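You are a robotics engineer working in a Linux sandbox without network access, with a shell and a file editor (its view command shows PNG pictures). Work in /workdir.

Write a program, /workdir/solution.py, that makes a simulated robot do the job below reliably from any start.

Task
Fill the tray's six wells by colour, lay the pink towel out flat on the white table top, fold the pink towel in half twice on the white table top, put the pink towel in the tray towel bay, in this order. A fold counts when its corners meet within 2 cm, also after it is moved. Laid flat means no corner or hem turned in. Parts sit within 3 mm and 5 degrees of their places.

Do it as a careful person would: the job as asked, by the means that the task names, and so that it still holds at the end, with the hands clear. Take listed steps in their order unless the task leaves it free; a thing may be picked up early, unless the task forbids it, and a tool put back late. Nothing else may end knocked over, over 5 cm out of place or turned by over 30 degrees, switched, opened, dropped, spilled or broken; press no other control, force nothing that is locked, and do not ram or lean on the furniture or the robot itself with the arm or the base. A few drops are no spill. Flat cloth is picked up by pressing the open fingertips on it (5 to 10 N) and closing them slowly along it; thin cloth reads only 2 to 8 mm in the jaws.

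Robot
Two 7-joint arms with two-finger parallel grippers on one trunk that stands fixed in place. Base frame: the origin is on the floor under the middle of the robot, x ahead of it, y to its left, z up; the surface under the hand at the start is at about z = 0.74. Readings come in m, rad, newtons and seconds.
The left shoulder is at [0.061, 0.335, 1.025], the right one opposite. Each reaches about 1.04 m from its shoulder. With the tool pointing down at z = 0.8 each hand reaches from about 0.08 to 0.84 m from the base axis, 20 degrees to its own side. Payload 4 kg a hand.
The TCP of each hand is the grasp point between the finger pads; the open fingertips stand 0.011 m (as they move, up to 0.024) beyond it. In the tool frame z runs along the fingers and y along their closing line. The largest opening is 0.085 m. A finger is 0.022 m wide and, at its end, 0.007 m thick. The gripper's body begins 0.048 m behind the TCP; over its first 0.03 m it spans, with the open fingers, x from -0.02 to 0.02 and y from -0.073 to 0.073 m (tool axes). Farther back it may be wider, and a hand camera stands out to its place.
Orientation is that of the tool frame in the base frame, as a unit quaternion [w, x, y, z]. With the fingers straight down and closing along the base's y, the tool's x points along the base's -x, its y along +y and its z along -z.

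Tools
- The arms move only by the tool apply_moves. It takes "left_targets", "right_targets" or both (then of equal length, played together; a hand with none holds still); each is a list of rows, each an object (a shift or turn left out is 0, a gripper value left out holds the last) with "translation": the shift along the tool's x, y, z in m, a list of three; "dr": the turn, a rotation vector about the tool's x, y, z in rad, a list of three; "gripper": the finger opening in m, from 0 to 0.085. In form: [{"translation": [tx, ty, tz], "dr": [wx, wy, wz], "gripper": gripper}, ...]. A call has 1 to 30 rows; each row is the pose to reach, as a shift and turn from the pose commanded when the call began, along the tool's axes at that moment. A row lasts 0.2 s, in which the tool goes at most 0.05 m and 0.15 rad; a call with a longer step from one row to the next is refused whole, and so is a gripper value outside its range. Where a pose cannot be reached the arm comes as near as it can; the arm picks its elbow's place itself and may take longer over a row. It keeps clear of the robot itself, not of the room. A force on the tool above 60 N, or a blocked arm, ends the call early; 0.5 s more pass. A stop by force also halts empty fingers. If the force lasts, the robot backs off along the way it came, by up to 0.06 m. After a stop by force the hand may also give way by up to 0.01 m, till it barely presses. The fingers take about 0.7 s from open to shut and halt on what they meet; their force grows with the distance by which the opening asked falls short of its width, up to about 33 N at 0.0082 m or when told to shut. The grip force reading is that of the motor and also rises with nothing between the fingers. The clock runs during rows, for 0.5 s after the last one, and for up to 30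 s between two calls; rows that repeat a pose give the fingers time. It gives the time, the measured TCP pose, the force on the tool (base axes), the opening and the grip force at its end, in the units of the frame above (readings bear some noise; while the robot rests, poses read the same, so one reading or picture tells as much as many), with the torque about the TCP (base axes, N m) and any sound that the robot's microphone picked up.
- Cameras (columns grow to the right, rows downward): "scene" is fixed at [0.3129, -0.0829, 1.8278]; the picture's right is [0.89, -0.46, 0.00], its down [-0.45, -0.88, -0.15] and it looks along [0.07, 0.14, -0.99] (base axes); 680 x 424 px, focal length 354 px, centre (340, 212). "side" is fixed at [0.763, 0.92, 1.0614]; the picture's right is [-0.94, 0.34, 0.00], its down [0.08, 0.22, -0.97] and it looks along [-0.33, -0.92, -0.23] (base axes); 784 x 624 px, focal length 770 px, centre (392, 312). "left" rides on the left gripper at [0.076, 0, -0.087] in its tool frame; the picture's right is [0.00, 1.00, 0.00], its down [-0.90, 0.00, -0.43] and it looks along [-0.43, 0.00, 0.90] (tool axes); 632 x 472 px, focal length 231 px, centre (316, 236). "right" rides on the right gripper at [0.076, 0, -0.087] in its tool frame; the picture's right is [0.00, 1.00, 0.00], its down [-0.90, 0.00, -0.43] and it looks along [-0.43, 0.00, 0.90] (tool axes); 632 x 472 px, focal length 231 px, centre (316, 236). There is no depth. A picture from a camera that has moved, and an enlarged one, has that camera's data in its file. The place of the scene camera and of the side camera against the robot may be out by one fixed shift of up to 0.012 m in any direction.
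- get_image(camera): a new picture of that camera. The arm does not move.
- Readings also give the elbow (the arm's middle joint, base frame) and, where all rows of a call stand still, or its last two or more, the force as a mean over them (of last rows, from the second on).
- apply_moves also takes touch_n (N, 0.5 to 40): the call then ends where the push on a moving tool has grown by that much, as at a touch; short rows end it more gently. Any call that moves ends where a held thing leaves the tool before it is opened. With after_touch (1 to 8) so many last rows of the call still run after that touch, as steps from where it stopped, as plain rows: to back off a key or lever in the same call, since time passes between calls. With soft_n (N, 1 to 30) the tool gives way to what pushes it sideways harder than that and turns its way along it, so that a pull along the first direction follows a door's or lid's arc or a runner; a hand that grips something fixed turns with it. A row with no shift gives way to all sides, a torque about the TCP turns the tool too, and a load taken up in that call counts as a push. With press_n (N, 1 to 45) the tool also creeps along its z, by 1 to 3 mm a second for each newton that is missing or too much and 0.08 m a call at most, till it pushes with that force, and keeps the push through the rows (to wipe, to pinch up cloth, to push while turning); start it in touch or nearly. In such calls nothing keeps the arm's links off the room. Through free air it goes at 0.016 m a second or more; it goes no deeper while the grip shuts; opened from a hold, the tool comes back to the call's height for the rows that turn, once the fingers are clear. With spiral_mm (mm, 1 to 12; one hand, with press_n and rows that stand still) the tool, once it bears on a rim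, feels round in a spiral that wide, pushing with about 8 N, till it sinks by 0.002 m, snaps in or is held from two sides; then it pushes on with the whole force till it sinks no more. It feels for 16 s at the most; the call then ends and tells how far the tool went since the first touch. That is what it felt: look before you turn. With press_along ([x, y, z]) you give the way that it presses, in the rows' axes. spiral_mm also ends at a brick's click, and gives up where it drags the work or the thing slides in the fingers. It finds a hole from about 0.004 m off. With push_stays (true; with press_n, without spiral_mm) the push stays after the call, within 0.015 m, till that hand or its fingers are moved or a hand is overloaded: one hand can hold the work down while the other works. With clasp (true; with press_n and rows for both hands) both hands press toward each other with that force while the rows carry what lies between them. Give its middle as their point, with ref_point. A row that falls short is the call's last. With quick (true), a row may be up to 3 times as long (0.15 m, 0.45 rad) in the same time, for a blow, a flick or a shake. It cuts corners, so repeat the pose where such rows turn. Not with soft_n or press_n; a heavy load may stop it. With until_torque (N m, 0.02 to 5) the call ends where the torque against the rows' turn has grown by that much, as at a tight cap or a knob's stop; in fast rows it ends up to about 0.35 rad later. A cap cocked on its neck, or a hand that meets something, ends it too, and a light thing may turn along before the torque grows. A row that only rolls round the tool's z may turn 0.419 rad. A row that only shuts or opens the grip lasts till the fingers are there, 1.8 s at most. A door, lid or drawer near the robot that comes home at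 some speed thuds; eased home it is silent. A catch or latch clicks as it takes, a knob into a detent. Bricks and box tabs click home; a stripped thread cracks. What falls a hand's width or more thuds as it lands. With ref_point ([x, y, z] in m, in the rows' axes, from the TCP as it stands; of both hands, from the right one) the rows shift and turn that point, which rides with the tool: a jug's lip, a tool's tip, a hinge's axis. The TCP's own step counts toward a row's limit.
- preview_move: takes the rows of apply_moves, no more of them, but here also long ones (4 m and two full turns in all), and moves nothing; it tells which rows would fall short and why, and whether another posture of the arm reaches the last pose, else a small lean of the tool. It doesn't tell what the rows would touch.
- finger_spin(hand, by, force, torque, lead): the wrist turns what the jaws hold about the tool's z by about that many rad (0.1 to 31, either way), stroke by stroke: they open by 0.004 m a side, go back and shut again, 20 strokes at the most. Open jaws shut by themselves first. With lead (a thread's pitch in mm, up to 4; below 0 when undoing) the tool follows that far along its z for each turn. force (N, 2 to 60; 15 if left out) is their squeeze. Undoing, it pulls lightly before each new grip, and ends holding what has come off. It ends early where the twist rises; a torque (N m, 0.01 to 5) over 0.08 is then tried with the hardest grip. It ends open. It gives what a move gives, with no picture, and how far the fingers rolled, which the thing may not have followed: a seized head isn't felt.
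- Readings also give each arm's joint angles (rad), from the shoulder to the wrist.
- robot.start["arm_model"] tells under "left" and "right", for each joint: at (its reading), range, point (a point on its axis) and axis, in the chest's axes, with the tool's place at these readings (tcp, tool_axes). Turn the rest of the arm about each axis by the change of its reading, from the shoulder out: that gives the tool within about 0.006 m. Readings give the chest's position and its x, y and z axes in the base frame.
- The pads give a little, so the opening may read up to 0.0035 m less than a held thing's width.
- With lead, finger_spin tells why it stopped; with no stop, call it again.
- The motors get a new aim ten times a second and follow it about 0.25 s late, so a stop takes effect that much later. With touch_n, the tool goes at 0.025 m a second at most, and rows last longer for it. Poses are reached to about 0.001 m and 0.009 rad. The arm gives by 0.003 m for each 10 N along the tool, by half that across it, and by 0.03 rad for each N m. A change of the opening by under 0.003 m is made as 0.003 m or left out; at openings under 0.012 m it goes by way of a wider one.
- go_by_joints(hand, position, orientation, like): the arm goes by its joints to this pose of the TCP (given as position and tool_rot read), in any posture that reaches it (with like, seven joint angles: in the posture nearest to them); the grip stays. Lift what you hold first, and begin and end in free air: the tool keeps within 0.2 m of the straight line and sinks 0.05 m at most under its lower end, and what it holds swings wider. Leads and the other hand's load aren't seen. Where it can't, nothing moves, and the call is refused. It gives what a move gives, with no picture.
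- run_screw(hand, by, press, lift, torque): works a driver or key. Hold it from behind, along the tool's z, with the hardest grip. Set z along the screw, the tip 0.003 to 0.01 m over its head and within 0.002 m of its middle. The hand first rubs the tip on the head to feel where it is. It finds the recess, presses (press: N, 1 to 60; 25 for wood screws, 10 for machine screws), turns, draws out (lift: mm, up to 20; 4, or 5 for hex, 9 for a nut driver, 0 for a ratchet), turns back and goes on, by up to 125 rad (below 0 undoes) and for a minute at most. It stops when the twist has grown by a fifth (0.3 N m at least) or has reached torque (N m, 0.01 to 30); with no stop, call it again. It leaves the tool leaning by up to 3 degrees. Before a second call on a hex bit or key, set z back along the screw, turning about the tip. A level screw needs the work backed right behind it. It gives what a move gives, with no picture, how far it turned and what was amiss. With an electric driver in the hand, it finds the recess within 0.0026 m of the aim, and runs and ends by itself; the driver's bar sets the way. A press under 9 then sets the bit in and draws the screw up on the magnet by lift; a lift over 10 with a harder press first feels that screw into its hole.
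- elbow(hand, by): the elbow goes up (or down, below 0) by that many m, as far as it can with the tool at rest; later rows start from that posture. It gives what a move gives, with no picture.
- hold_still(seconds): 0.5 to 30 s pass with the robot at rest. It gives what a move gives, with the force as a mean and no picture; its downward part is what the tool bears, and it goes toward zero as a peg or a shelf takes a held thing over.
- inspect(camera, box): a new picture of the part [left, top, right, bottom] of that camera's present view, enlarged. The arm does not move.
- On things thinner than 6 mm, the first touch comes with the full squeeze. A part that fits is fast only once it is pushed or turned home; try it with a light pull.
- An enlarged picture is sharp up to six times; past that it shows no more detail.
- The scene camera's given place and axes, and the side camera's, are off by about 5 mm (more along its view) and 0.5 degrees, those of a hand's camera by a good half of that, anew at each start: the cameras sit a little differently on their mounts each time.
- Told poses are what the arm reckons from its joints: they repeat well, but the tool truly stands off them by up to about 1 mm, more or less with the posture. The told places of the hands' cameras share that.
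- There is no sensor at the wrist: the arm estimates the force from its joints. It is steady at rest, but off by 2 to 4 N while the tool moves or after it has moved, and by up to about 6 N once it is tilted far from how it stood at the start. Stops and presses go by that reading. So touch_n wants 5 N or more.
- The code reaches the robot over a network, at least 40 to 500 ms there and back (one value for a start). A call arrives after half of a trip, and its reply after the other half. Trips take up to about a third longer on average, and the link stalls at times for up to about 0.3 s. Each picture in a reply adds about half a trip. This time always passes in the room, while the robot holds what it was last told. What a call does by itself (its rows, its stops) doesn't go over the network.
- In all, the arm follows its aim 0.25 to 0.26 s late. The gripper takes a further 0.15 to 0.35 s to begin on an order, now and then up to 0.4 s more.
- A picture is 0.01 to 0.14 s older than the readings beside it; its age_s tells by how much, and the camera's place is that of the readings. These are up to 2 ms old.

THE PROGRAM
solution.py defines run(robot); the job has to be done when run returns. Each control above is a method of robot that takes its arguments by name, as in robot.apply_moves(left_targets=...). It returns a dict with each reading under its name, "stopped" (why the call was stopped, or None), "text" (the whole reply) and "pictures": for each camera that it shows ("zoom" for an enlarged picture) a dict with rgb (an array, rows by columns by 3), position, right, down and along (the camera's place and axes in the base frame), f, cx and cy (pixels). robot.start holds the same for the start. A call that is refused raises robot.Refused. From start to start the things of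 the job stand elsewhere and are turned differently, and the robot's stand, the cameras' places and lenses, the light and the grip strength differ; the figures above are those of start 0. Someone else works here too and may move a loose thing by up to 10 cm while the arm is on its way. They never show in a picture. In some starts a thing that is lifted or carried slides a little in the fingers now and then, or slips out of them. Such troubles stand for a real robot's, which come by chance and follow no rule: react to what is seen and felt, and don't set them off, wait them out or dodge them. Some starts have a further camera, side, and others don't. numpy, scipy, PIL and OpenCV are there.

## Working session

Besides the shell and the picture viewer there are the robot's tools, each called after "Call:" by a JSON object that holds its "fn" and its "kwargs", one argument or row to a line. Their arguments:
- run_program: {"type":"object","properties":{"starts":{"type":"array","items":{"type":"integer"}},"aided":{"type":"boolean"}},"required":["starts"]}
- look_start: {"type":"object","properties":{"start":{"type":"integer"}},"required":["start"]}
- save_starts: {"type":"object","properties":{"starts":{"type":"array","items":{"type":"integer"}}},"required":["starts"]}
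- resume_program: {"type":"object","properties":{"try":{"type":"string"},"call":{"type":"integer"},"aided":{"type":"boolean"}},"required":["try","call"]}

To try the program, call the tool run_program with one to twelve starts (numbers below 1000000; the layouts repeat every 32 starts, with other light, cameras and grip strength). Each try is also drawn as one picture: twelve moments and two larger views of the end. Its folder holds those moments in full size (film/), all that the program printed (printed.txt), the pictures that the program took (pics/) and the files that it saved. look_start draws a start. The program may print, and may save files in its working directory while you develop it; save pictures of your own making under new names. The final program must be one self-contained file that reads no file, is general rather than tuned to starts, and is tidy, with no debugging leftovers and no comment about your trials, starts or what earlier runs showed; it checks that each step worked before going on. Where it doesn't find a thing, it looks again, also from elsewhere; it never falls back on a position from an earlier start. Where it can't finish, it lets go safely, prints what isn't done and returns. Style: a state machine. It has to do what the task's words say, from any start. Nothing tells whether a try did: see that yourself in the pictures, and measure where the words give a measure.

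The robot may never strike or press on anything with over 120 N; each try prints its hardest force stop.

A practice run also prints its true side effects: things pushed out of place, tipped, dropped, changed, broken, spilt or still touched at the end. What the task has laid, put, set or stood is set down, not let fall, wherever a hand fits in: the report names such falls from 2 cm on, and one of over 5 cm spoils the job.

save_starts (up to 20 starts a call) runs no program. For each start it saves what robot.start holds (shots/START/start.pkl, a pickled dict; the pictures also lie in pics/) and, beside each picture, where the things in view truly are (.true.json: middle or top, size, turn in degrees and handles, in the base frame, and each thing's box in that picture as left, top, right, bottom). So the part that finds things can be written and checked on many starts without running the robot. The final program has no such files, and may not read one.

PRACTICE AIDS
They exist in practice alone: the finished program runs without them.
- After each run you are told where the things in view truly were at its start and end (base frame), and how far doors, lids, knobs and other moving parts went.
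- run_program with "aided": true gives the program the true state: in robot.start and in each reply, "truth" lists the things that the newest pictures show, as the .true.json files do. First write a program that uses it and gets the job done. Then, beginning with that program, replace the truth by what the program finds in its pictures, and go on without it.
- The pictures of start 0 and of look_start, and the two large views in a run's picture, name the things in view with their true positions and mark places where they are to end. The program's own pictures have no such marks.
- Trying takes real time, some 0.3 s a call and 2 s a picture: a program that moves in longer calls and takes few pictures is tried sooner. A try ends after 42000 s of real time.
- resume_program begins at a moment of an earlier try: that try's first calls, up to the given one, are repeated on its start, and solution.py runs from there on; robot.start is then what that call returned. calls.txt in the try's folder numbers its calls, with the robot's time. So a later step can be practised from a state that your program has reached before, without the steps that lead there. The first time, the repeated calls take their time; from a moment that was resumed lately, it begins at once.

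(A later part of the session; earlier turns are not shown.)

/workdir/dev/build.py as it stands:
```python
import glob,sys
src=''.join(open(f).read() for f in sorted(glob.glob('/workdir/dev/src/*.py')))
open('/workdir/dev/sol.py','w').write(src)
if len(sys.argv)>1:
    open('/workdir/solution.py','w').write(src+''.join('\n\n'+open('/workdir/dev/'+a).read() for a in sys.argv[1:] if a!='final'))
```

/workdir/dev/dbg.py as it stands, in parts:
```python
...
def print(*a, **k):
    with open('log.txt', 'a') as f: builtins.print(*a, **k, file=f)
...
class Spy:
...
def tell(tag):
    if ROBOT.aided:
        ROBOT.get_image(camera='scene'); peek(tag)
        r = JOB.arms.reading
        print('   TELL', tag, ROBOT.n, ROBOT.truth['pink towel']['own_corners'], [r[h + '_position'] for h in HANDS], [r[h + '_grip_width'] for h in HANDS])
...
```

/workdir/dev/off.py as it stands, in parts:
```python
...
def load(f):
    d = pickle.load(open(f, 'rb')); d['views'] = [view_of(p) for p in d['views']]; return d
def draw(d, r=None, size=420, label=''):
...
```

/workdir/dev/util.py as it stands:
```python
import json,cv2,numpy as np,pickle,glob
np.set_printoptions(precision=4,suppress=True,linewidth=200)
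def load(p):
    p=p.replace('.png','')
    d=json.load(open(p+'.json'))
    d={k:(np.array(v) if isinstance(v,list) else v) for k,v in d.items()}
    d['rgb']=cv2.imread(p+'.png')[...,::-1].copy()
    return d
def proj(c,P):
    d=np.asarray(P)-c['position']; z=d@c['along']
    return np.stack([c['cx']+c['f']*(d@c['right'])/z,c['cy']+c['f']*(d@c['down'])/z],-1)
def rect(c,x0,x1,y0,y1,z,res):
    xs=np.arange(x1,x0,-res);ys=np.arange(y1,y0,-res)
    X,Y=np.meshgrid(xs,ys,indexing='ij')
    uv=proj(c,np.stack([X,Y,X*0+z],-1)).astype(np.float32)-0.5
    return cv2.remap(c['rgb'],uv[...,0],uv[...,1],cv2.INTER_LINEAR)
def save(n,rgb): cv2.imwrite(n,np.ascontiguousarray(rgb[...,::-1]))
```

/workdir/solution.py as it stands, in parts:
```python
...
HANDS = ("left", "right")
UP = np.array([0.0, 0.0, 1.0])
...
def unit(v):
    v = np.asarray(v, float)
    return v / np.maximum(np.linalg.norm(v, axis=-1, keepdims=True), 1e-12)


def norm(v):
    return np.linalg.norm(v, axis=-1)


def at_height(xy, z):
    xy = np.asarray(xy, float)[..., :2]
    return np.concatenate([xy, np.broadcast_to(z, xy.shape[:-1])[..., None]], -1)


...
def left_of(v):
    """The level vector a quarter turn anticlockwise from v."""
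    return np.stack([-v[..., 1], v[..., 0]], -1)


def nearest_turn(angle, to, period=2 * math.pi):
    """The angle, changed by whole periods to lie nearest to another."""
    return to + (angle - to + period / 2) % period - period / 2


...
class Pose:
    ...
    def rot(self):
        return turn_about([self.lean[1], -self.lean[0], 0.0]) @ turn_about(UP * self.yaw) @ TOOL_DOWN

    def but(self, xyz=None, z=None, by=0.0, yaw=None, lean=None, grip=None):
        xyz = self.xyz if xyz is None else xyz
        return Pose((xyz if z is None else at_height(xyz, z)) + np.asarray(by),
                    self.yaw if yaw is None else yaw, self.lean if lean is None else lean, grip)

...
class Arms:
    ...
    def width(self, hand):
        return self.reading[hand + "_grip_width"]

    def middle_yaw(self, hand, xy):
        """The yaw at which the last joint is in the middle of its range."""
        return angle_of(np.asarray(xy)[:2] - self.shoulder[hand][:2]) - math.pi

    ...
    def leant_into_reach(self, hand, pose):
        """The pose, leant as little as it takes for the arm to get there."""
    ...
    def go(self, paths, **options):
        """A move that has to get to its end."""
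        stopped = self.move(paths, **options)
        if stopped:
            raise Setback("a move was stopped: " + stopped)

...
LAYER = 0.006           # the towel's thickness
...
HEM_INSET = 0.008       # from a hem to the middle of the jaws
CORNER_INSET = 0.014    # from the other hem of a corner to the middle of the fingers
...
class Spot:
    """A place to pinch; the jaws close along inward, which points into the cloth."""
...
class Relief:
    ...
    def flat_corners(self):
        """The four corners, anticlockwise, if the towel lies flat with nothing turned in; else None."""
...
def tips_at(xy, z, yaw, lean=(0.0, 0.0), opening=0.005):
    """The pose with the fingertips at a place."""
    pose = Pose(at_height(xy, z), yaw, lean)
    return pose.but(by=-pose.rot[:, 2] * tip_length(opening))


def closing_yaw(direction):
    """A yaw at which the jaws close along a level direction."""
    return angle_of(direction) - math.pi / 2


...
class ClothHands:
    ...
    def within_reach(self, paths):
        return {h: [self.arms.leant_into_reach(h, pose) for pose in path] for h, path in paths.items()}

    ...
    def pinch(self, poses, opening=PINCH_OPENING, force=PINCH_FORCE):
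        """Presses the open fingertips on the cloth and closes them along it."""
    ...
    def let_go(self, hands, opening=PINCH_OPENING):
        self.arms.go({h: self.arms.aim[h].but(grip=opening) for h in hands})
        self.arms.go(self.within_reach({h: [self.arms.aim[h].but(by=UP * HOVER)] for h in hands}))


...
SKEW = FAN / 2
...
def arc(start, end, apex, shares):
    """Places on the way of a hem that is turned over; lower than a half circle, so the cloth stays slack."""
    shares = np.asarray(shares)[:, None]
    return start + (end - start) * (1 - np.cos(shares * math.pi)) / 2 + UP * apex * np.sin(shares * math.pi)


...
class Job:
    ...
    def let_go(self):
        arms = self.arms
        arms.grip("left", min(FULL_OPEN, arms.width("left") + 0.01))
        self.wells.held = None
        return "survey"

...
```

Call:
{"fn": "resume_program", "kwargs": {
  "try": "030_start18",
  "call": 219,
  "aided": true
}}

```text
start 18: the program ran to its end; ended at 393 s after 97 calls; force stops 0; side effects: none; picture: runs/032_start18/film.png
truly, at the start (base frame, m): green mask cup middle [0.57, 0.319, 0.763], turned -73.0 degrees; orange scrub pot middle [0.599, 0.221, 0.765], turned -73.0 degrees; blue toner flask middle [0.617, 0.027, 0.783], turned -94.0 degrees; black charcoal tub middle [0.512, 0.017, 0.766], turned 38.0 degrees; red balm stick middle [0.565, 0.097, 0.771], turned 84.0 degrees; purple face roller middle [0.81, 0.39, 0.796], turned 39.0 degrees; pink towel middle [0.79, 0.198, 0.759], its own corners [[0.803, 0.211, 0.743], [0.9, 0.153, 0.748], [0.688, 0.125, 0.743], [0.773, 0.325, 0.744]], 36% lying open; white table top top [0.608, -0.256, 0.74], turned 90.0 degrees; tray towel bay top [0.39, 0.225, 0.745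], turned 90.0 degrees; roller holder middle [0.648, 0.393, 0.753], turned -90.0 degrees; facial tray middle [0.39, 0.269, 0.752], turned -90.0 degrees
truly, at the end (base frame, m): green mask cup middle [0.463, 0.373, 0.768], turned -74.0 degrees; orange scrub pot middle [0.402, 0.392, 0.77], turned -44.0 degrees; blue toner flask middle [0.36, 0.35, 0.788], turned -93.0 degrees; black charcoal tub middle [0.305, 0.366, 0.771], turned 68.0 degrees; red balm stick middle [0.341, 0.398, 0.776], turned 144.0 degrees; purple face roller middle [0.411, 0.344, 0.801], turned 0.0 degrees; pink towel middle [0.376, 0.231, 0.761], its own corners [[0.34, 0.125, 0.748], [0.329, 0.171, 0.748], [0.267, 0.278, 0.774], [0.335, 0.125, 0.755]], 27% lying open; white table top top [0.608, -0.256, 0.74], turned 90.0 degrees; tray towel bay top [0.39, 0.224, 0.745], turned 90.0 degrees; facial tray middle [0.39, 0.268, 0.752], turned -90.0 degrees; folded grey t-shirt middle [0.462, -0.79, 0.769], turned -89.0 degrees; folded grey t-shirt middle [0.479, -0.785, 0.749], turned -91.0 degrees; roller holder middle [0.648, 0.393, 0.753], turned -90.0 degrees
```

```bash
cd /workdir/dev; d=$(ls -d ../runs/[0-9]*_start* | sort | tail -1); cut -c1-330 $d/log.txt | grep -v '==' | head -40; python3 off.py 380 b $d
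```

```text
   KEEP 1 relief call 12 1.0 [[0.649, -0.237, 0.749], [0.339, -0.253, 0.747], [0.331, 0.064, 0.743], [0.644, 0.074, 0.746]]
[ 296.9] relief [ 0.488  -0.0904] area 0.0999 corners 4 flat True
[ 304.5] displacement left [-1.  1.] 0.0033 1.0
[ 304.5] displacement right [1. 2.] 0.0038 0.9798
[ 313.6] pinched {'left': 0.0027, 'right': 0.004}
   TELL pinched1 24 [[0.644, -0.236, 0.757], [0.357, -0.252, 0.747], [0.346, 0.065, 0.743], [0.637, 0.069, 0.754]] [[0.6365, 0.0555, 0.7674], [0.6429, -0.2247, 0.7665]] [0.0027, 0.004]
[ 315.9] displacement left [15.  2.] 0.0034 1.0
[ 315.9] displacement right [20.  3.] 0.0037 0.9977
   TELL top1 30 [[0.489, -0.249, 0.875], [0.358, -0.252, 0.747], [0.346, 0.065, 0.743], [0.482, 0.073, 0.871]] [[0.4813, 0.0603, 0.8845], [0.4877, -0.2384, 0.8855]] [0.0027, 0.0032]
[ 315.9] fold1 drawn {'left': array([0.016, 0.001]), 'right': array([0.019, 0.001])} under {'left': array([0.3463, 0.065 ]), 'right': array([ 0.3566, -0.2538])} over {'left': array([0.3371, 0.0553]), 'right': array([ 0.3663, -0.2631])} ends {'left': array([0.3654, 0.042 ]), 'right': array([ 0.397 , -0.2484])}
   TELL held1 32 [[0.398, -0.261, 0.768], [0.36, -0.252, 0.747], [0.347, 0.065, 0.743], [0.367, 0.056, 0.764]] [[0.3667, 0.0439, 0.7778], [0.3979, -0.2501, 0.7781]] [0.0027, 0.0032]
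   KEEP 2 relief call 46 0.52 [[0.37, -0.271, 0.746], [0.369, -0.254, 0.744], [0.345, 0.063, 0.743], [0.317, 0.041, 0.743]]
[ 335.1] displacement right [-2.  1.] 0.0125 1.0
[ 345.4] pinched {'right': 0.0056}
   TELL pinched2 55 [[0.361, -0.254, 0.746], [0.361, -0.238, 0.744], [0.345, 0.076, 0.743], [0.328, 0.058, 0.743]] [[0.3605, 0.5597, 1.0607], [0.3926, 0.0313, 0.7691]] [0.0396, 0.0056]
[ 347.6] displacement right [-9. 17.] 0.0123 0.9492
   TELL top2 59 [[0.361, -0.254, 0.746], [0.361, -0.238, 0.744], [0.312, 0.008, 0.751], [0.329, -0.069, 0.864]] [[0.3607, 0.5595, 1.0606], [0.395, -0.094, 0.8857]] [0.0396, 0.0048]
[ 347.6] fold2 drawn [-0.007  0.016] stack [ 0.3544 -0.2425] start [0.3924 0.0313] end [ 0.403  -0.1782  0.775 ]
   TELL held2 61 [[0.361, -0.254, 0.746], [0.361, -0.238, 0.743], [0.298, -0.034, 0.747], [0.334, -0.182, 0.778]] [[0.3606, 0.5596, 1.0606], [0.4033, -0.1981, 0.7887]] [0.0396, 0.0048]
   KEEP 3 relief call 75 0.37 [[0.361, -0.255, 0.745], [0.361, -0.238, 0.743], [0.298, -0.034, 0.747], [0.354, -0.248, 0.759]]
[ 375.2] pinched {'left': 0.0136}
   TELL carried 82 [[0.343, 0.226, 0.888], [0.345, 0.238, 0.892], [0.263, 0.259, 0.773], [0.34, 0.225, 0.912]] [[0.3828, 0.2564, 0.9331], [0.3597, -0.6595, 1.0613]] [0.0108, 0.03]
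   KEEP 4 relief call 97 0.27 [[0.34, 0.125, 0.748], [0.329, 0.171, 0.748], [0.267, 0.278, 0.774], [0.335, 0.125, 0.755]]
calls 97
```

```bash
cd /workdir/dev; ls ../runs/032_start18/pics | grep side.png | tr '\n' ' '; python3 - <<'EOF'
from util import *
import off
fs=sorted(glob.glob('../runs/032_start18/pics/*_side.png'))
ims=[]
for f in fs[:6]:
    c=load(f); u,v=proj(c,[.45,-.08,.78]).astype(int); ims.append(cv2.resize(c['rgb'][v-100:v+80,u-135:u+135,::-1],(540,360),interpolation=cv2.INTER_CUBIC))
r=[off.draw(off.load(f),size=360) for f in sorted(glob.glob('../runs/032_start18/k0[23]*.pkl'))]
row=np.hstack([r[0][0],r[0][1],r[1][0],r[1][1],np.zeros((360,180,3),np.uint8)])
cv2.imwrite('m1.png',np.vstack([np.hstack(ims[:3]),np.hstack(ims[3:]),row]))
EOF
```

```text
Traceback (most recent call last):
  File "<stdin>", line 9, in <module>
ValueError: need at least one array to concatenate
```

View /workdir/dev/m1.png

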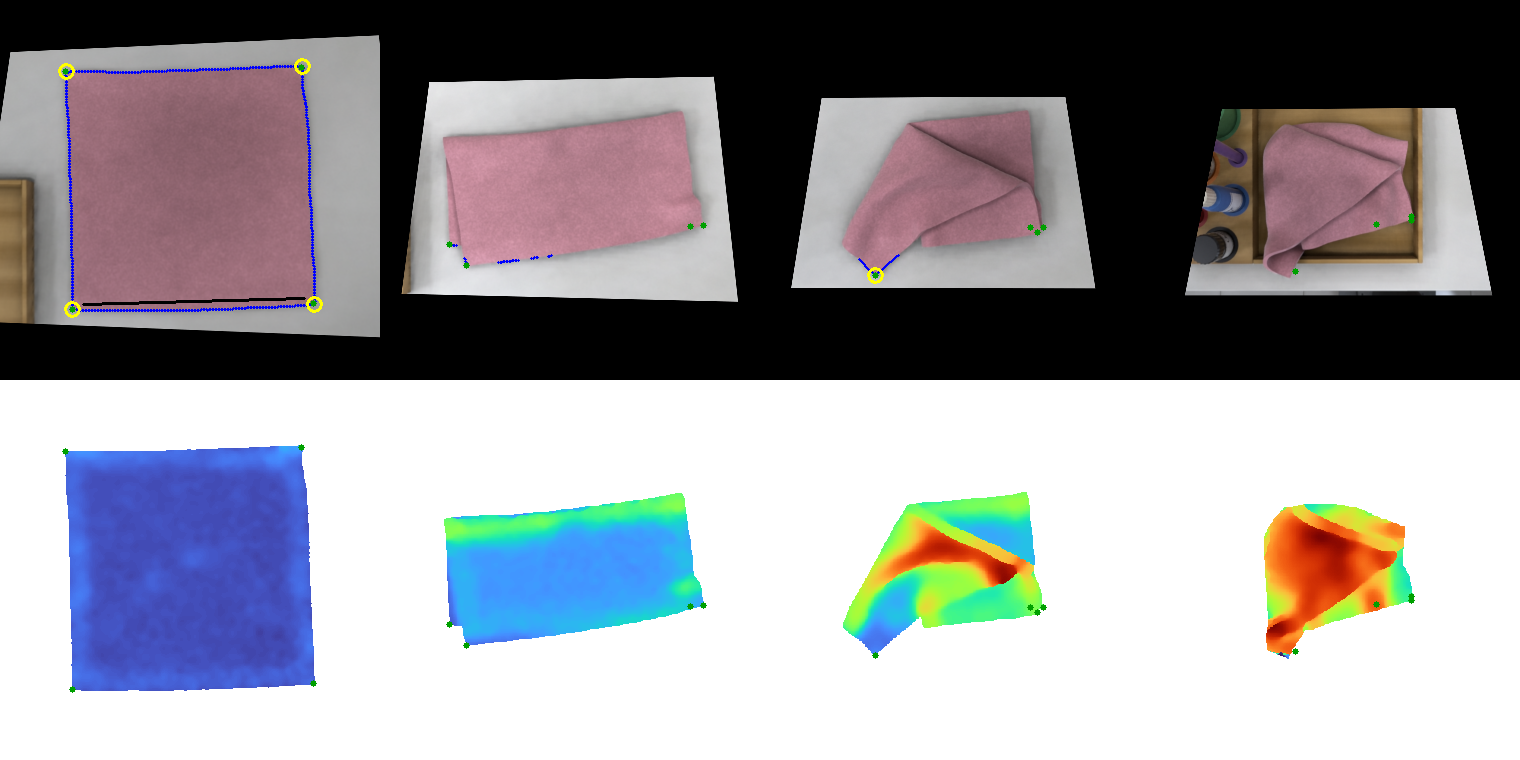

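```bash
cd /workdir/dev; cat > xf.py <<'EOF'
SIDES = dict(zip(HANDS, (1, -1)))
def frame(relief):
    corners = relief.flat_corners()
    corners = np.roll(corners, -np.argmax(corners @ [1, -1]), 0)
    far, near = {"right": corners[0], "left": corners[1]}, {"left": corners[2], "right": corners[3]}
    to_left = unit(far["left"] - far["right"] + near["left"] - near["right"])
    return far, near, to_left, -left_of(to_left)
def truth_ids(far, near):
    ROBOT.get_image(camera='scene')
    c = np.array(ROBOT.truth['pink towel']['own_corners'])[:, :2]
    return {(n, h): int(norm(c - d[h]).argmin()) for n, d in (('far', far), ('near', near)) for h in HANDS}
def result(name, ids, top, to_left, out, extra=''):
    c = np.array(ROBOT.truth['pink towel']['own_corners']); bottom = 'near' if top == 'far' else 'far'
    o = {h: c[ids[top, h]] - c[ids[bottom, h]] for h in HANDS}
    print('RESULT', name, *[f"{h[0]}: over {o[h][:2] @ out * 1000:5.1f} s {-o[h][:2] @ to_left * 1000:5.1f} dz {o[h][2] * 1000:3.0f}" for h in HANDS], 'top', ROBOT.truth['pink towel']['top_z'], extra)
def styleC(self, name, sign, lean, x_end):
    cloth, arms, relief, tz = self.cloth, self.arms, self.cloth.latest, self.table_z
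    far, near, to_left, to_far = frame(relief); ids = truth_ids(far, near)
    trail = sign * to_far
    spots = {h: Spot((far[h] + near[h]) / 2 - side * 0.04 * to_left - side * 0.0035 * trail, trail) for h, side in SIDES.items()}
    yaws = {h: nearest_turn(closing_yaw(to_far), arms.middle_yaw(h, relief.middle), math.pi) for h in HANDS}
    take = {h: arms.leant_into_reach(h, tips_at(spots[h].xy, tz + LAYER, yaws[h], opening=0.04)) for h in HANDS}
    cloth.pinch(take); w = [arms.width(h) for h in HANDS]
    d0 = (x_end - relief.middle[0]) * sign
    def at(h, d, z, ln): return tips_at(spots[h].xy + d * trail, tz + z, yaws[h], ln * lean * trail)
    arms.go(cloth.within_reach({h: [at(h, 0, 0.1, 0), at(h, 0.3 * (d0 + 0.14), 0.185, 0), at(h, d0 + 0.15, 0.185, 0.4)] for h in HANDS}), rest=2)
    tell('hangC')
    arms.go(cloth.within_reach({h: [at(h, d0 + 0.13, 0.14, 0.6), at(h, d0 + 0.04, 0.05, 0.95), at(h, d0 + 0.015, 0.028, 1), at(h, d0, 0.025, 1)] for h in HANDS}), speed=0.15)
    tell('heldC'); result(name + ' held', ids, 'far' if sign > 0 else 'near', to_left, trail, [arms.aim[h].lean.round(2) for h in HANDS])
    arms.go({h: arms.aim[h].but(grip=0.022, by=UP * 0.004) for h in HANDS})
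    arms.go(cloth.within_reach({h: [arms.aim[h].but(by=-0.025 * arms.aim[h].rot[:, 2]), at(h, d0 - 0.04, 0.12, 0.4)] for h in HANDS}))
    cloth.towel_at = relief.middle + (d0 + 0.06) * trail
    cloth.relief(); result(name, ids, 'far' if sign > 0 else 'near', to_left, trail, w)
def styleA(self, name, lean, drag, zend, landing):
    cloth, arms, relief, tz = self.cloth, self.arms, self.cloth.latest, self.table_z
    far, near, to_left, to_far = frame(relief); ids = truth_ids(far, near)
    spots = {h: Spot(far[h] - HEM_INSET * to_far - side * CORNER_INSET * to_left, -to_far) for h, side in SIDES.items()}
    yaws = {h: nearest_turn(closing_yaw(to_far), arms.middle_yaw(h, relief.middle), math.pi) for h in HANDS}
    take = {h: arms.leant_into_reach(h, tips_at(spots[h].xy, tz + LAYER, yaws[h], opening=0.04)) for h in HANDS}
    cloth.pinch(take); w = [arms.width(h) for h in HANDS]
    def true(n): ROBOT.get_image(camera='scene'); c = np.array(ROBOT.truth['pink towel']['own_corners'])[:, :2]; return {h: c[ids[n, h]] for h in HANDS}
    drawn = [round(float((true('near')[h] - near[h]) @ to_far) * 1000) for h in HANDS]
    def at(h, xy, z, ln): return tips_at(xy, tz + z, yaws[h], ln * lean * to_far)
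    pre = [(drag * 0.6, 0.03), (drag - 0.02, 0.06)] if drag else []
    arms.go(cloth.within_reach({h: [at(h, spots[h].xy + d * to_far, z, 0) for d, z in pre + [(drag - 0.03, 0.065), (drag - 0.075, 0.105), (drag - 0.15, 0.125)]] for h in HANDS}), speed=0.2, rest=1)
    under = true('near')
    to_left = unit(under['left'] - under['right']); to_far = -left_of(to_left)
    ends = {h: under[h] - SKEW * (to_left + side * to_far) - side * CORNER_INSET * to_left + landing * to_far for h, side in SIDES.items()}
    paths = {}
    for h in HANDS:
        top = at_height(spots[h].xy + (drag - 0.15) * to_far, tz + 0.125); end = at_height(ends[h], tz + zend)
        paths[h] = [at(h, p[:2], p[2] - tz, min(1, k / 5)) for k, p in enumerate(arc(at_height(2 * top - end, end[2]), end, top[2] - end[2], np.arange(7, 13) / 12), 1)]
    arms.go(cloth.within_reach(paths), speed=0.2)
    tell('heldA'); result(name + ' held', ids, 'far', to_left, -to_far, [arms.aim[h].lean.round(2) for h in HANDS])
    if lean:
        arms.go({h: arms.aim[h].but(grip=0.025, by=UP * 0.003) for h in HANDS})
        arms.go(cloth.within_reach({h: [arms.aim[h].but(by=-0.05 * arms.aim[h].rot[:, 2]), at(h, ends[h] - 0.04 * to_far, 0.14, 0.4)] for h in HANDS}))
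    else:
        cloth.let_go(HANDS)
    cloth.towel_at = (under['left'] + under['right']) / 2 + 0.08 * to_far
    cloth.relief(); now = true('near')
    result(name, ids, 'far', to_left, -to_far, (w, drawn, [((now[h] - under[h]) * 1000).round().tolist() for h in HANDS]))
VARIANTS = [lambda f: styleC(f, 'C55', 1, 0.96, 0.58), lambda f: styleA(f, 'A0', 0, 0, 0.032, 0.04),
            lambda f: styleC(f, 'C30', -1, 0.52, 0.48), lambda f: styleA(f, 'A45', 0.8, 0.13, 0.028, 0.045)]
def run(robot):
    global JOB, ROBOT
    ROBOT = Spy(robot)
    JOB = Job(ROBOT)
    n = [int(robot.start['left_position'][0] * 1e4) % 4, 0]
    def trial():
        n[0] += 1; n[1] += 1
        VARIANTS[n[0] % 4](JOB.folder)
        return 'look at towel' if n[1] < 4 else 'done'
    JOB.states['first fold'] = (trial, 'put down', 5)
    JOB.states['look at towel'] = JOB.states['look at towel'][:2] + (20,)
    JOB.run()
    print('calls', ROBOT.n)
EOF
python3 build.py dbg.py xf.py; python3 -c "
import ast;ast.parse(open('/workdir/solution.py').read())"
```

```text
(no output)
```

Call:
{"fn": "run_program", "kwargs": {
  "starts": [0,1,2,3,4,5,6,7,8,9,10,11],
  "aided": true
}}

```text
start 0: the program ran to its end; ended at 818 s after 606 calls; force stops 0; side effects: none; picture: runs/033_start0/film.png
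truly, at the start (base frame, m): green mask cup middle [0.521, 0.371, 0.763], turned -109.0 degrees; orange scrub pot middle [0.536, 0.263, 0.765], turned -120.0 degrees; blue toner flask middle [0.519, 0.06, 0.783], turned -178.0 degrees; black charcoal tub middle [0.4, 0.101, 0.766], turned 156.0 degrees; red balm stick middle [0.407, 0.015, 0.771], turned -91.0 degrees; purple face roller middle [0.727, 0.457, 0.796], turned 141.0 degrees; pink towel middle [0.701, 0.247, 0.758], its own corners [[0.716, 0.259, 0.743], [0.82, 0.229, 0.743], [0.614, 0.176, 0.743], [0.686, 0.359, 0.748]], 37% lying open; white table top top [0.558, -0.206, 0.74], turned 90.0 degrees; tray towel bay top [0.34, 0.275, 0.745], turned 90.0 degrees; roller holder middle [0.598, 0.444, 0.753], turned -90.0 degrees; facial tray middle [0.34, 0.319, 0.752], turned -90.0 degrees
truly, at the end (base frame, m): green mask cup middle [0.414, 0.424, 0.768], turned -94.0 degrees; orange scrub pot middle [0.351, 0.442, 0.77], turned -89.0 degrees; blue toner flask middle [0.31, 0.4, 0.788], turned -177.0 degrees; black charcoal tub middle [0.255, 0.417, 0.771], turned -128.0 degrees; red balm stick middle [0.292, 0.449, 0.776], turned 43.0 degrees; purple face roller middle [0.362, 0.395, 0.801], turned -165.0 degrees; pink towel middle [0.641, -0.038, 0.746], its own corners [[0.706, 0.124, 0.743], [0.715, -0.19, 0.745], [0.716, -0.201, 0.753], [0.717, 0.114, 0.751]], 53% lying open; white table top top [0.558, -0.206, 0.74], turned 90.0 degrees; tray towel bay top [0.34, 0.275, 0.745], turned 90.0 degrees; folded grey t-shirt middle [0.412, -0.74, 0.769], turned -89.0 degrees; folded grey t-shirt middle [0.429, -0.735, 0.749], turned -91.0 degrees

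start 1: the program ran to its end; ended at 859 s after 575 calls; force stops 0; side effects: none; picture: runs/033_start1/film.png
truly, at the start (base frame, m): green mask cup middle [0.557, 0.434, 0.763], turned 33.0 degrees; orange scrub pot middle [0.748, 0.481, 0.765], turned 139.0 degrees; blue toner flask middle [0.663, 0.136, 0.783], turned 2.0 degrees; black charcoal tub middle [0.411, -0.031, 0.766], turned 137.0 degrees; red balm stick middle [0.607, 0.006, 0.771], turned 175.0 degrees; purple face roller middle [0.552, 0.197, 0.796], turned 123.0 degrees; pink towel middle [0.802, 0.269, 0.759], its own corners [[0.818, 0.274, 0.743], [0.916, 0.231, 0.748], [0.69, 0.198, 0.743], [0.779, 0.394, 0.744]], 37% lying open; white table top top [0.608, -0.206, 0.74], turned 90.0 degrees; tray towel bay top [0.39, 0.275, 0.745], turned 90.0 degrees; facial tray middle [0.39, 0.319, 0.752], turned -90.0 degrees; roller holder middle [0.648, 0.444, 0.753], turned -90.0 degrees
truly, at the end (base frame, m): green mask cup middle [0.463, 0.423, 0.768], turned 34.0 degrees; orange scrub pot middle [0.402, 0.443, 0.77], turned 138.0 degrees; blue toner flask middle [0.36, 0.401, 0.788], turned -27.0 degrees; black charcoal tub middle [0.305, 0.417, 0.771], turned -163.0 degrees; red balm stick middle [0.342, 0.448, 0.776], turned -95.0 degrees; purple face roller middle [0.412, 0.395, 0.801], turned -165.0 degrees; pink towel middle [0.482, -0.034, 0.743], its own corners [[0.322, 0.117, 0.743], [0.634, 0.128, 0.748], [0.637, -0.187, 0.743], [0.331, -0.191, 0.743]], 100% lying open; white table top top [0.608, -0.206, 0.74], turned 90.0 degrees; tray towel bay top [0.39, 0.275, 0.745], turned 90.0 degrees; facial tray middle [0.39, 0.319, 0.752], turned -90.0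 degrees

start 2: the program ran to its end; ended at 537 s after 359 calls; force stops 0; side effects: none; picture: runs/033_start2/film.png
truly, at the start (base frame, m): green mask cup middle [0.526, 0.431, 0.763], turned -87.0 degrees; orange scrub pot middle [0.551, 0.327, 0.765], turned 77.0 degrees; blue toner flask middle [0.341, 0.08, 0.783], turned 14.0 degrees; black charcoal tub middle [0.594, 0.09, 0.766], turned 93.0 degrees; red balm stick middle [0.507, 0.145, 0.771], turned 171.0 degrees; purple face roller middle [0.556, 0.195, 0.796], turned -64.0 degrees; pink towel middle [0.714, 0.217, 0.758], its own corners [[0.73, 0.227, 0.743], [0.829, 0.185, 0.749], [0.621, 0.145, 0.743], [0.685, 0.343, 0.743]], 37% lying open; white table top top [0.558, -0.206, 0.74], turned 90.0 degrees; tray towel bay top [0.34, 0.275, 0.745], turned 90.0 degrees; roller holder middle [0.598, 0.444, 0.753], turned -90.0 degrees; facial tray middle [0.34, 0.319, 0.752], turned -90.0 degrees
truly, at the end (base frame, m): green mask cup middle [0.411, 0.426, 0.768], turned -86.0 degrees; orange scrub pot middle [0.349, 0.444, 0.77], turned 111.0 degrees; blue toner flask middle [0.308, 0.402, 0.788], turned 28.0 degrees; black charcoal tub middle [0.253, 0.418, 0.771], turned -144.0 degrees; red balm stick middle [0.289, 0.45, 0.776], turned -173.0 degrees; purple face roller middle [0.359, 0.397, 0.801], turned 15.0 degrees; pink towel middle [0.504, -0.036, 0.743], its own corners [[0.661, 0.12, 0.743], [0.35, 0.123, 0.746], [0.348, -0.19, 0.744], [0.66, -0.189, 0.743]], 99% lying open; white table top top [0.558, -0.206, 0.74], turned 90.0 degrees; tray towel bay top [0.338, 0.276, 0.745], turned 90.0 degrees; folded grey t-shirt middle [0.412, -0.74, 0.769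], turned -89.0 degrees; folded grey t-shirt middle [0.429, -0.735, 0.749], turned -91.0 degrees

start 3: the program ran to its end; ended at 906 s after 639 calls; force stops 0; side effects: none; picture: runs/033_start3/film.png
truly, at the start (base frame, m): green mask cup middle [0.511, 0.274, 0.763], turned -94.0 degrees; orange scrub pot middle [0.58, 0.265, 0.765], turned -85.0 degrees; blue toner flask middle [0.761, 0.356, 0.783], turned 35.0 degrees; black charcoal tub middle [0.499, -0.05, 0.766], turned 168.0 degrees; red balm stick middle [0.525, 0.207, 0.771], turned -36.0 degrees; purple face roller middle [0.403, -0.033, 0.796], turned 44.0 degrees; pink towel middle [0.743, 0.14, 0.759], its own corners [[0.757, 0.147, 0.743], [0.849, 0.086, 0.748], [0.616, 0.049, 0.743], [0.734, 0.268, 0.744]], 36% lying open; white table top top [0.558, -0.306, 0.74], turned 90.0 degrees; tray towel bay top [0.34, 0.175, 0.745], turned 90.0 degrees; facial tray middle [0.34, 0.219, 0.752], turned -90.0 degrees; roller holder middle [0.598, 0.344, 0.753], turned -90.0 degrees
truly, at the end (base frame, m): green mask cup middle [0.413, 0.324, 0.768], turned -94.0 degrees; orange scrub pot middle [0.351, 0.342, 0.77], turned -70.0 degrees; blue toner flask middle [0.31, 0.301, 0.788], turned 5.0 degrees; black charcoal tub middle [0.254, 0.317, 0.771], turned -162.0 degrees; red balm stick middle [0.291, 0.348, 0.776], turned 24.0 degrees; purple face roller middle [0.362, 0.295, 0.802], turned 180.0 degrees; pink towel middle [0.557, -0.122, 0.746], its own corners [[0.489, -0.281, 0.747], [0.472, 0.025, 0.753], [0.489, 0.039, 0.743], [0.486, -0.276, 0.743]], 51% lying open; white table top top [0.558, -0.306, 0.74], turned 90.0 degrees; tray towel bay top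 [0.34, 0.175, 0.745], turned 90.0 degrees; folded grey t-shirt middle [0.412, -0.84, 0.769], turned -89.0 degrees; folded grey t-shirt middle [0.429, -0.835, 0.749], turned -91.0 degrees

start 4: the program ran to its end; ended at 255 s after 181 calls; force stops 0; side effects: facial roller is still touched; picture: runs/033_start4/film.png
truly, at the start (base frame, m): green mask cup middle [0.558, 0.133, 0.763], turned 152.0 degrees; orange scrub pot middle [0.569, 0.326, 0.765], turned -94.0 degrees; blue toner flask middle [0.492, 0.012, 0.783], turned -157.0 degrees; black charcoal tub middle [0.584, 0.264, 0.766], turned 23.0 degrees; red balm stick middle [0.368, -0.005, 0.771], turned 34.0 degrees; purple face roller middle [0.745, 0.424, 0.796], turned -105.0 degrees; pink towel middle [0.818, 0.198, 0.759], its own corners [[0.831, 0.202, 0.743], [0.936, 0.191, 0.744], [0.729, 0.123, 0.743], [0.797, 0.306, 0.749]], 37% lying open; white table top top [0.608, -0.256, 0.74], turned 90.0 degrees; tray towel bay top [0.39, 0.225, 0.745], turned 90.0 degrees; facial tray middle [0.39, 0.269, 0.752], turned -90.0 degrees; roller holder middle [0.648, 0.394, 0.753], turned -90.0 degrees
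truly, at the end (base frame, m): green mask cup middle [0.464, 0.374, 0.768], turned 168.0 degrees; orange scrub pot middle [0.402, 0.392, 0.77], turned -80.0 degrees; blue toner flask middle [0.359, 0.351, 0.788], turned -155.0 degrees; black charcoal tub middle [0.304, 0.366, 0.771], turned 80.0 degrees; red balm stick middle [0.342, 0.399, 0.776], turned 169.0 degrees; purple face roller middle [0.412, 0.342, 0.82], turned -180.0 degrees; pink towel middle [0.818, 0.198, 0.759], its own corners [[0.831, 0.202, 0.743], [0.936, 0.191, 0.744], [0.729, 0.123, 0.743], [0.797, 0.306, 0.749]], 37% lying open; white table top top [0.608, -0.256, 0.74], turned 90.0 degrees; tray towel bay top [0.39, 0.225, 0.745], turned 90.0 degrees; facial tray middle [0.39, 0.269, 0.752], turned -90.0 degrees; roller holder middle [0.648, 0.394, 0.753], turned -90.0 degrees; folded grey t-shirt middle [0.462, -0.79, 0.769], turned -89.0 degrees; folded grey t-shirt middle [0.479, -0.785, 0.749], turned -91.0 degrees

start 5: the program ran to its end; ended at 786 s after 552 calls; force stops 0; side effects: none; picture: runs/033_start5/film.png
truly, at the start (base frame, m): green mask cup middle [0.543, 0.45, 0.763], turned 83.0 degrees; orange scrub pot middle [0.578, 0.367, 0.765], turned -115.0 degrees; blue toner flask middle [0.578, 0.236, 0.783], turned 80.0 degrees; black charcoal tub middle [0.567, 0.003, 0.766], turned 43.0 degrees; red balm stick middle [0.704, 0.155, 0.771], turned -126.0 degrees; purple face roller middle [0.61, 0.452, 0.796], turned -130.0 degrees; pink towel middle [0.78, 0.25, 0.759], its own corners [[0.798, 0.26, 0.743], [0.884, 0.192, 0.748], [0.644, 0.157, 0.743], [0.786, 0.38, 0.743]], 38% lying open; white table top top [0.608, -0.206,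 0.74], turned 90.0 degrees; tray towel bay top [0.39, 0.275, 0.745], turned 90.0 degrees; facial tray middle [0.39, 0.319, 0.752], turned -90.0 degrees; roller holder middle [0.648, 0.444, 0.753], turned -90.0 degrees
truly, at the end (base frame, m): green mask cup middle [0.464, 0.424, 0.768], turned 52.0 degrees; orange scrub pot middle [0.402, 0.442, 0.77], turned -145.0 degrees; blue toner flask middle [0.36, 0.4, 0.788], turned 65.0 degrees; black charcoal tub middle [0.304, 0.416, 0.771], turned 87.0 degrees; red balm stick middle [0.342, 0.448, 0.776], turned -5.0 degrees; purple face roller middle [0.412, 0.394, 0.801], turned -165.0 degrees; pink towel middle [0.51, -0.035, 0.747], its own corners [[0.534, 0.115, 0.756], [0.496, -0.193, 0.754], [0.408, -0.172, 0.743], [0.467, 0.133, 0.743]], 49% lying open; white table top top [0.608, -0.206, 0.74], turned 90.0 degrees; tray towel bay top [0.39, 0.275, 0.745], turned 90.0 degrees; facial tray middle [0.39, 0.319, 0.752], turned -90.0 degrees; roller holder middle [0.648, 0.444, 0.753], turned -90.0 degrees

start 6: the program ran to its end; ended at 800 s after 582 calls; force stops 0; side effects: none; picture: runs/033_start6/film.png
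truly, at the start (base frame, m): green mask cup middle [0.497, 0.355, 0.763], turned -88.0 degrees; orange scrub pot middle [0.496, 0.273, 0.765], turned -115.0 degrees; blue toner flask middle [0.565, 0.095, 0.783], turned -26.0 degrees; black charcoal tub middle [0.632, -0.067, 0.766], turned 56.0 degrees; red balm stick middle [0.593, 0.023, 0.771], turned 32.0 degrees; purple face roller middle [0.766, 0.399, 0.796], turned -25.0 degrees; pink towel middle [0.757, 0.215, 0.758], its own corners [[0.773, 0.225, 0.743], [0.871, 0.178, 0.744], [0.646, 0.14, 0.743], [0.733, 0.34, 0.744]], 37% lying open; white table top top [0.558, -0.256, 0.74], turned 90.0 degrees; tray towel bay top [0.34, 0.225, 0.745], turned 90.0 degrees; roller holder middle [0.598, 0.394, 0.753], turned -90.0 degrees; facial tray middle [0.34, 0.269, 0.752], turned -90.0 degrees
truly, at the end (base frame, m): green mask cup middle [0.415, 0.374, 0.768], turned -89.0 degrees; orange scrub pot middle [0.353, 0.392, 0.77], turned -69.0 degrees; blue toner flask middle [0.31, 0.351, 0.788], turned -25.0 degrees; black charcoal tub middle [0.256, 0.367, 0.771], turned 10.0 degrees; red balm stick middle [0.291, 0.399, 0.776], turned 123.0 degrees; purple face roller middle [0.361, 0.345, 0.801], turned 0.0 degrees; pink towel middle [0.419, -0.073, 0.747], its own corners [[0.365, 0.091, 0.743], [0.357, 0.089, 0.746], [0.328, -0.225, 0.747], [0.34, -0.225, 0.743]], 51% lying open; white table top top [0.558, -0.256, 0.74], turned 90.0 degrees; tray towel bay top [0.34, 0.225, 0.745], turned 90.0 degrees; folded grey t-shirt middle [0.412, -0.79, 0.769], turned -89.0 degrees; folded grey t-shirt middle [0.429, -0.785, 0.749], turned -91.0 degrees

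start 7: the program ran to its end; ended at 876 s after 601 calls; force stops 0; side effects: none; picture: runs/033_start7/film.png
truly, at the start (base frame, m): green mask cup middle [0.575, 0.258, 0.763], turned -115.0 degrees; orange scrub pot middle [0.594, 0.17, 0.765], turned -65.0 degrees; blue toner flask middle [0.631, -0.052, 0.783], turned 108.0 degrees; black charcoal tub middle [0.457, -0.136, 0.766], turned 30.0 degrees; red balm stick middle [0.545, 0.098, 0.771], turned 125.0 degrees; purple face roller middle [0.801, 0.312, 0.796], turned -161.0 degrees; pink towel middle [0.772, 0.115, 0.761], its own corners [[0.772, 0.142, 0.743], [0.883, 0.087, 0.746], [0.681, 0.032, 0.743], [0.745, 0.233, 0.753]], 29% lying open; white table top top [0.608, -0.306, 0.74], turned 90.0 degrees; tray towel bay top [0.39, 0.175, 0.745], turned 90.0 degrees; facial tray middle [0.39, 0.219, 0.752], turned -90.0 degrees; roller holder middle [0.648, 0.343, 0.753], turned -90.0 degrees
truly, at the end (base frame, m): green mask cup middle [0.464, 0.323, 0.768], turned -100.0 degrees; orange scrub pot middle [0.402, 0.342, 0.77], turned -35.0 degrees; blue toner flask middle [0.36, 0.3, 0.788], turned 109.0 degrees; black charcoal tub middle [0.305, 0.317, 0.771], turned 76.0 degrees; red balm stick middle [0.342, 0.349, 0.776], turned -159.0 degrees; purple face roller middle [0.412, 0.295, 0.801], turned -180.0 degrees; pink towel middle [0.498, -0.143, 0.747], its own corners [[0.345, -0.264, 0.746], [0.613, -0.195, 0.743], [0.656, -0.01, 0.745], [0.341, -0.007, 0.747]], 74% lying open; white table top top [0.608, -0.306, 0.74], turned 90.0 degrees; tray towel bay top [0.39, 0.174, 0.745], turned 90.0 degrees; facial tray middle [0.39, 0.218, 0.752], turned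 -90.0 degrees; roller holder middle [0.648, 0.343, 0.753], turned -90.0 degrees

start 8: the program ran to its end; ended at 965 s after 628 calls; force stops 0; side effects: none; picture: runs/033_start8/film.png
truly, at the start (base frame, m): green mask cup middle [0.614, 0.389, 0.763], turned 172.0 degrees; orange scrub pot middle [0.619, 0.221, 0.765], turned 102.0 degrees; blue toner flask middle [0.459, -0.008, 0.783], turned 112.0 degrees; black charcoal tub middle [0.595, 0.311, 0.766], turned -44.0 degrees; red balm stick middle [0.642, 0.118, 0.771], turned -128.0 degrees; purple face roller middle [0.582, -0.029, 0.796], turned -175.0 degrees; pink towel middle [0.826, 0.206, 0.758], its own corners [[0.84, 0.214, 0.743], [0.938, 0.172, 0.746], [0.719, 0.104, 0.743], [0.79, 0.337, 0.743]], 37% lying open; white table top top [0.658, -0.256, 0.74], turned 90.0 degrees; tray towel bay top [0.44, 0.225, 0.745], turned 90.0 degrees; facial tray middle [0.44, 0.269, 0.752], turned -90.0 degrees; roller holder middle [0.698, 0.394, 0.753], turned -90.0 degrees
truly, at the end (base frame, m): green mask cup middle [0.514, 0.374, 0.768], turned 169.0 degrees; orange scrub pot middle [0.452, 0.393, 0.77], turned 132.0 degrees; blue toner flask middle [0.41, 0.351, 0.788], turned 121.0 degrees; black charcoal tub middle [0.356, 0.367, 0.771], turned -28.0 degrees; red balm stick middle [0.391, 0.399, 0.776], turned -98.0 degrees; purple face roller middle [0.462, 0.345, 0.801], turned 180.0 degrees; pink towel middle [0.484, -0.117, 0.749], its own corners [[0.322, 0.032, 0.768], [0.522, -0.094, 0.746], [0.609, -0.247, 0.743], [0.502, -0.069, 0.743]], 55% lying open; white table top top [0.658, -0.256, 0.74], turned 90.0 degrees; tray towel bay top [0.44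, 0.225, 0.745], turned 90.0 degrees; facial tray middle [0.44, 0.269, 0.752], turned -90.0 degrees

start 9: the program ran to its end; ended at 193 s after 107 calls; force stops 0; side effects: none; picture: runs/033_start9/film.png
truly, at the start (base frame, m): green mask cup middle [0.5, 0.358, 0.763], turned -94.0 degrees; orange scrub pot middle [0.562, 0.266, 0.765], turned -179.0 degrees; blue toner flask middle [0.537, 0.144, 0.783], turned -68.0 degrees; black charcoal tub middle [0.49, -0.073, 0.766], turned -114.0 degrees; red balm stick middle [0.533, 0.008, 0.771], turned 6.0 degrees; purple face roller middle [0.732, 0.35, 0.796], turned 13.0 degrees; pink towel middle [0.724, 0.131, 0.759], its own corners [[0.738, 0.145, 0.743], [0.842, 0.105, 0.749], [0.62, 0.026, 0.743], [0.678, 0.264, 0.743]], 38% lying open; white table top top [0.558, -0.306, 0.74], turned 90.0 degrees; tray towel bay top [0.34, 0.175, 0.745], turned 90.0 degrees; roller holder middle [0.598, 0.344, 0.753], turned -90.0 degrees; facial tray middle [0.34, 0.219, 0.752], turned -90.0 degrees
truly, at the end (base frame, m): green mask cup middle [0.5, 0.358, 0.763], turned -94.0 degrees; orange scrub pot middle [0.562, 0.266, 0.765], turned -179.0 degrees; blue toner flask middle [0.537, 0.144, 0.783], turned -68.0 degrees; black charcoal tub middle [0.425, 0.107, 0.772], turned -80.0 degrees; red balm stick middle [0.533, 0.008, 0.771], turned 6.0 degrees; purple face roller middle [0.732, 0.35, 0.796], turned 13.0 degrees; pink towel middle [0.724, 0.131, 0.759], its own corners [[0.738, 0.145, 0.743], [0.842, 0.105, 0.749], [0.62, 0.026, 0.743], [0.678, 0.264, 0.743]], 38% lying open; white table top top [0.558, -0.306, 0.74], turned 90.0 degrees; tray towel bay top [0.34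, 0.175, 0.745], turned 90.0 degrees; facial tray middle [0.34, 0.219, 0.752], turned -90.0 degrees; roller holder middle [0.598, 0.344, 0.753], turned -90.0 degrees

start 10: the program ran to its end; ended at 611 s after 417 calls; force stops 0; side effects: none; picture: runs/033_start10/film.png
truly, at the start (base frame, m): green mask cup middle [0.57, 0.508, 0.763], turned -27.0 degrees; orange scrub pot middle [0.576, 0.41, 0.765], turned -97.0 degrees; blue toner flask middle [0.68, 0.08, 0.783], turned -98.0 degrees; black charcoal tub middle [0.703, 0.149, 0.766], turned -10.0 degrees; red balm stick middle [0.455, 0.131, 0.771], turned -160.0 degrees; purple face roller middle [0.856, 0.376, 0.796], turned 173.0 degrees; pink towel middle [0.765, 0.29, 0.759], its own corners [[0.777, 0.297, 0.743], [0.878, 0.254, 0.746], [0.652, 0.203, 0.743], [0.741, 0.417, 0.744]], 36% lying open; white table top top [0.608, -0.156, 0.74], turned 90.0 degrees; tray towel bay top [0.39, 0.325, 0.745], turned 90.0 degrees; facial tray middle [0.39, 0.369, 0.752], turned -90.0 degrees; roller holder middle [0.648, 0.493, 0.753], turned -90.0 degrees
truly, at the end (base frame, m): green mask cup middle [0.464, 0.474, 0.768], turned -26.0 degrees; orange scrub pot middle [0.403, 0.493, 0.77], turned -83.0 degrees; blue toner flask middle [0.36, 0.45, 0.788], turned -112.0 degrees; black charcoal tub middle [0.305, 0.467, 0.771], turned 79.0 degrees; red balm stick middle [0.342, 0.499, 0.776], turned -100.0 degrees; purple face roller middle [0.412, 0.444, 0.801], turned -179.0 degrees; pink towel middle [0.503, -0.05, 0.751], its own corners [[0.355, 0.081, 0.743], [0.526, 0.026, 0.743], [0.627, -0.231, 0.758], [0.535, -0.014, 0.743]], 43% lying open; white table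 top top [0.608, -0.156, 0.74], turned 90.0 degrees; tray towel bay top [0.39, 0.325, 0.745], turned 90.0 degrees; folded grey t-shirt middle [0.462, -0.69, 0.769], turned -89.0 degrees; folded grey t-shirt middle [0.479, -0.685, 0.749], turned -91.0 degrees

start 11: the program ran to its end; ended at 859 s after 573 calls; force stops 0; side effects: none; picture: runs/033_start11/film.png
truly, at the start (base frame, m): green mask cup middle [0.629, 0.208, 0.763], turned -115.0 degrees; orange scrub pot middle [0.619, 0.062, 0.765], turned 146.0 degrees; blue toner flask middle [0.672, -0.014, 0.783], turned 91.0 degrees; black charcoal tub middle [0.634, 0.132, 0.766], turned -161.0 degrees; red balm stick middle [0.567, -0.111, 0.771], turned 12.0 degrees; purple face roller middle [0.734, 0.315, 0.8], turned -71.0 degrees; pink towel middle [0.801, 0.131, 0.759], its own corners [[0.809, 0.145, 0.743], [0.913, 0.095, 0.748], [0.702, 0.005, 0.743], [0.768, 0.261, 0.744]], 36% lying open; white table top top [0.658, -0.356, 0.74], turned 90.0 degrees; tray towel bay top [0.44, 0.125, 0.745], turned 90.0 degrees; facial tray middle [0.44, 0.169, 0.752], turned -90.0 degrees
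truly, at the end (base frame, m): green mask cup middle [0.514, 0.274, 0.768], turned -116.0 degrees; orange scrub pot middle [0.453, 0.293, 0.77], turned -170.0 degrees; blue toner flask middle [0.41, 0.251, 0.788], turned 46.0 degrees; black charcoal tub middle [0.355, 0.266, 0.771], turned -131.0 degrees; red balm stick middle [0.393, 0.299, 0.776], turned 72.0 degrees; purple face roller middle [0.462, 0.245, 0.801], turned -15.0 degrees; pink towel middle [0.475, -0.194, 0.751], its own corners [[0.35, -0.362, 0.751], [0.446, -0.203, 0.743], [0.596, -0.045, 0.744], [0.583, -0.206, 0.743]], 51% lying open; white table top top [0.658, -0.356, 0.74], turned 90.0 degrees; tray towel bay top [0.44, 0.125, 0.745], turned 90.0 degrees; facial tray middle [0.44, 0.169, 0.752], turned -90.0 degrees
```

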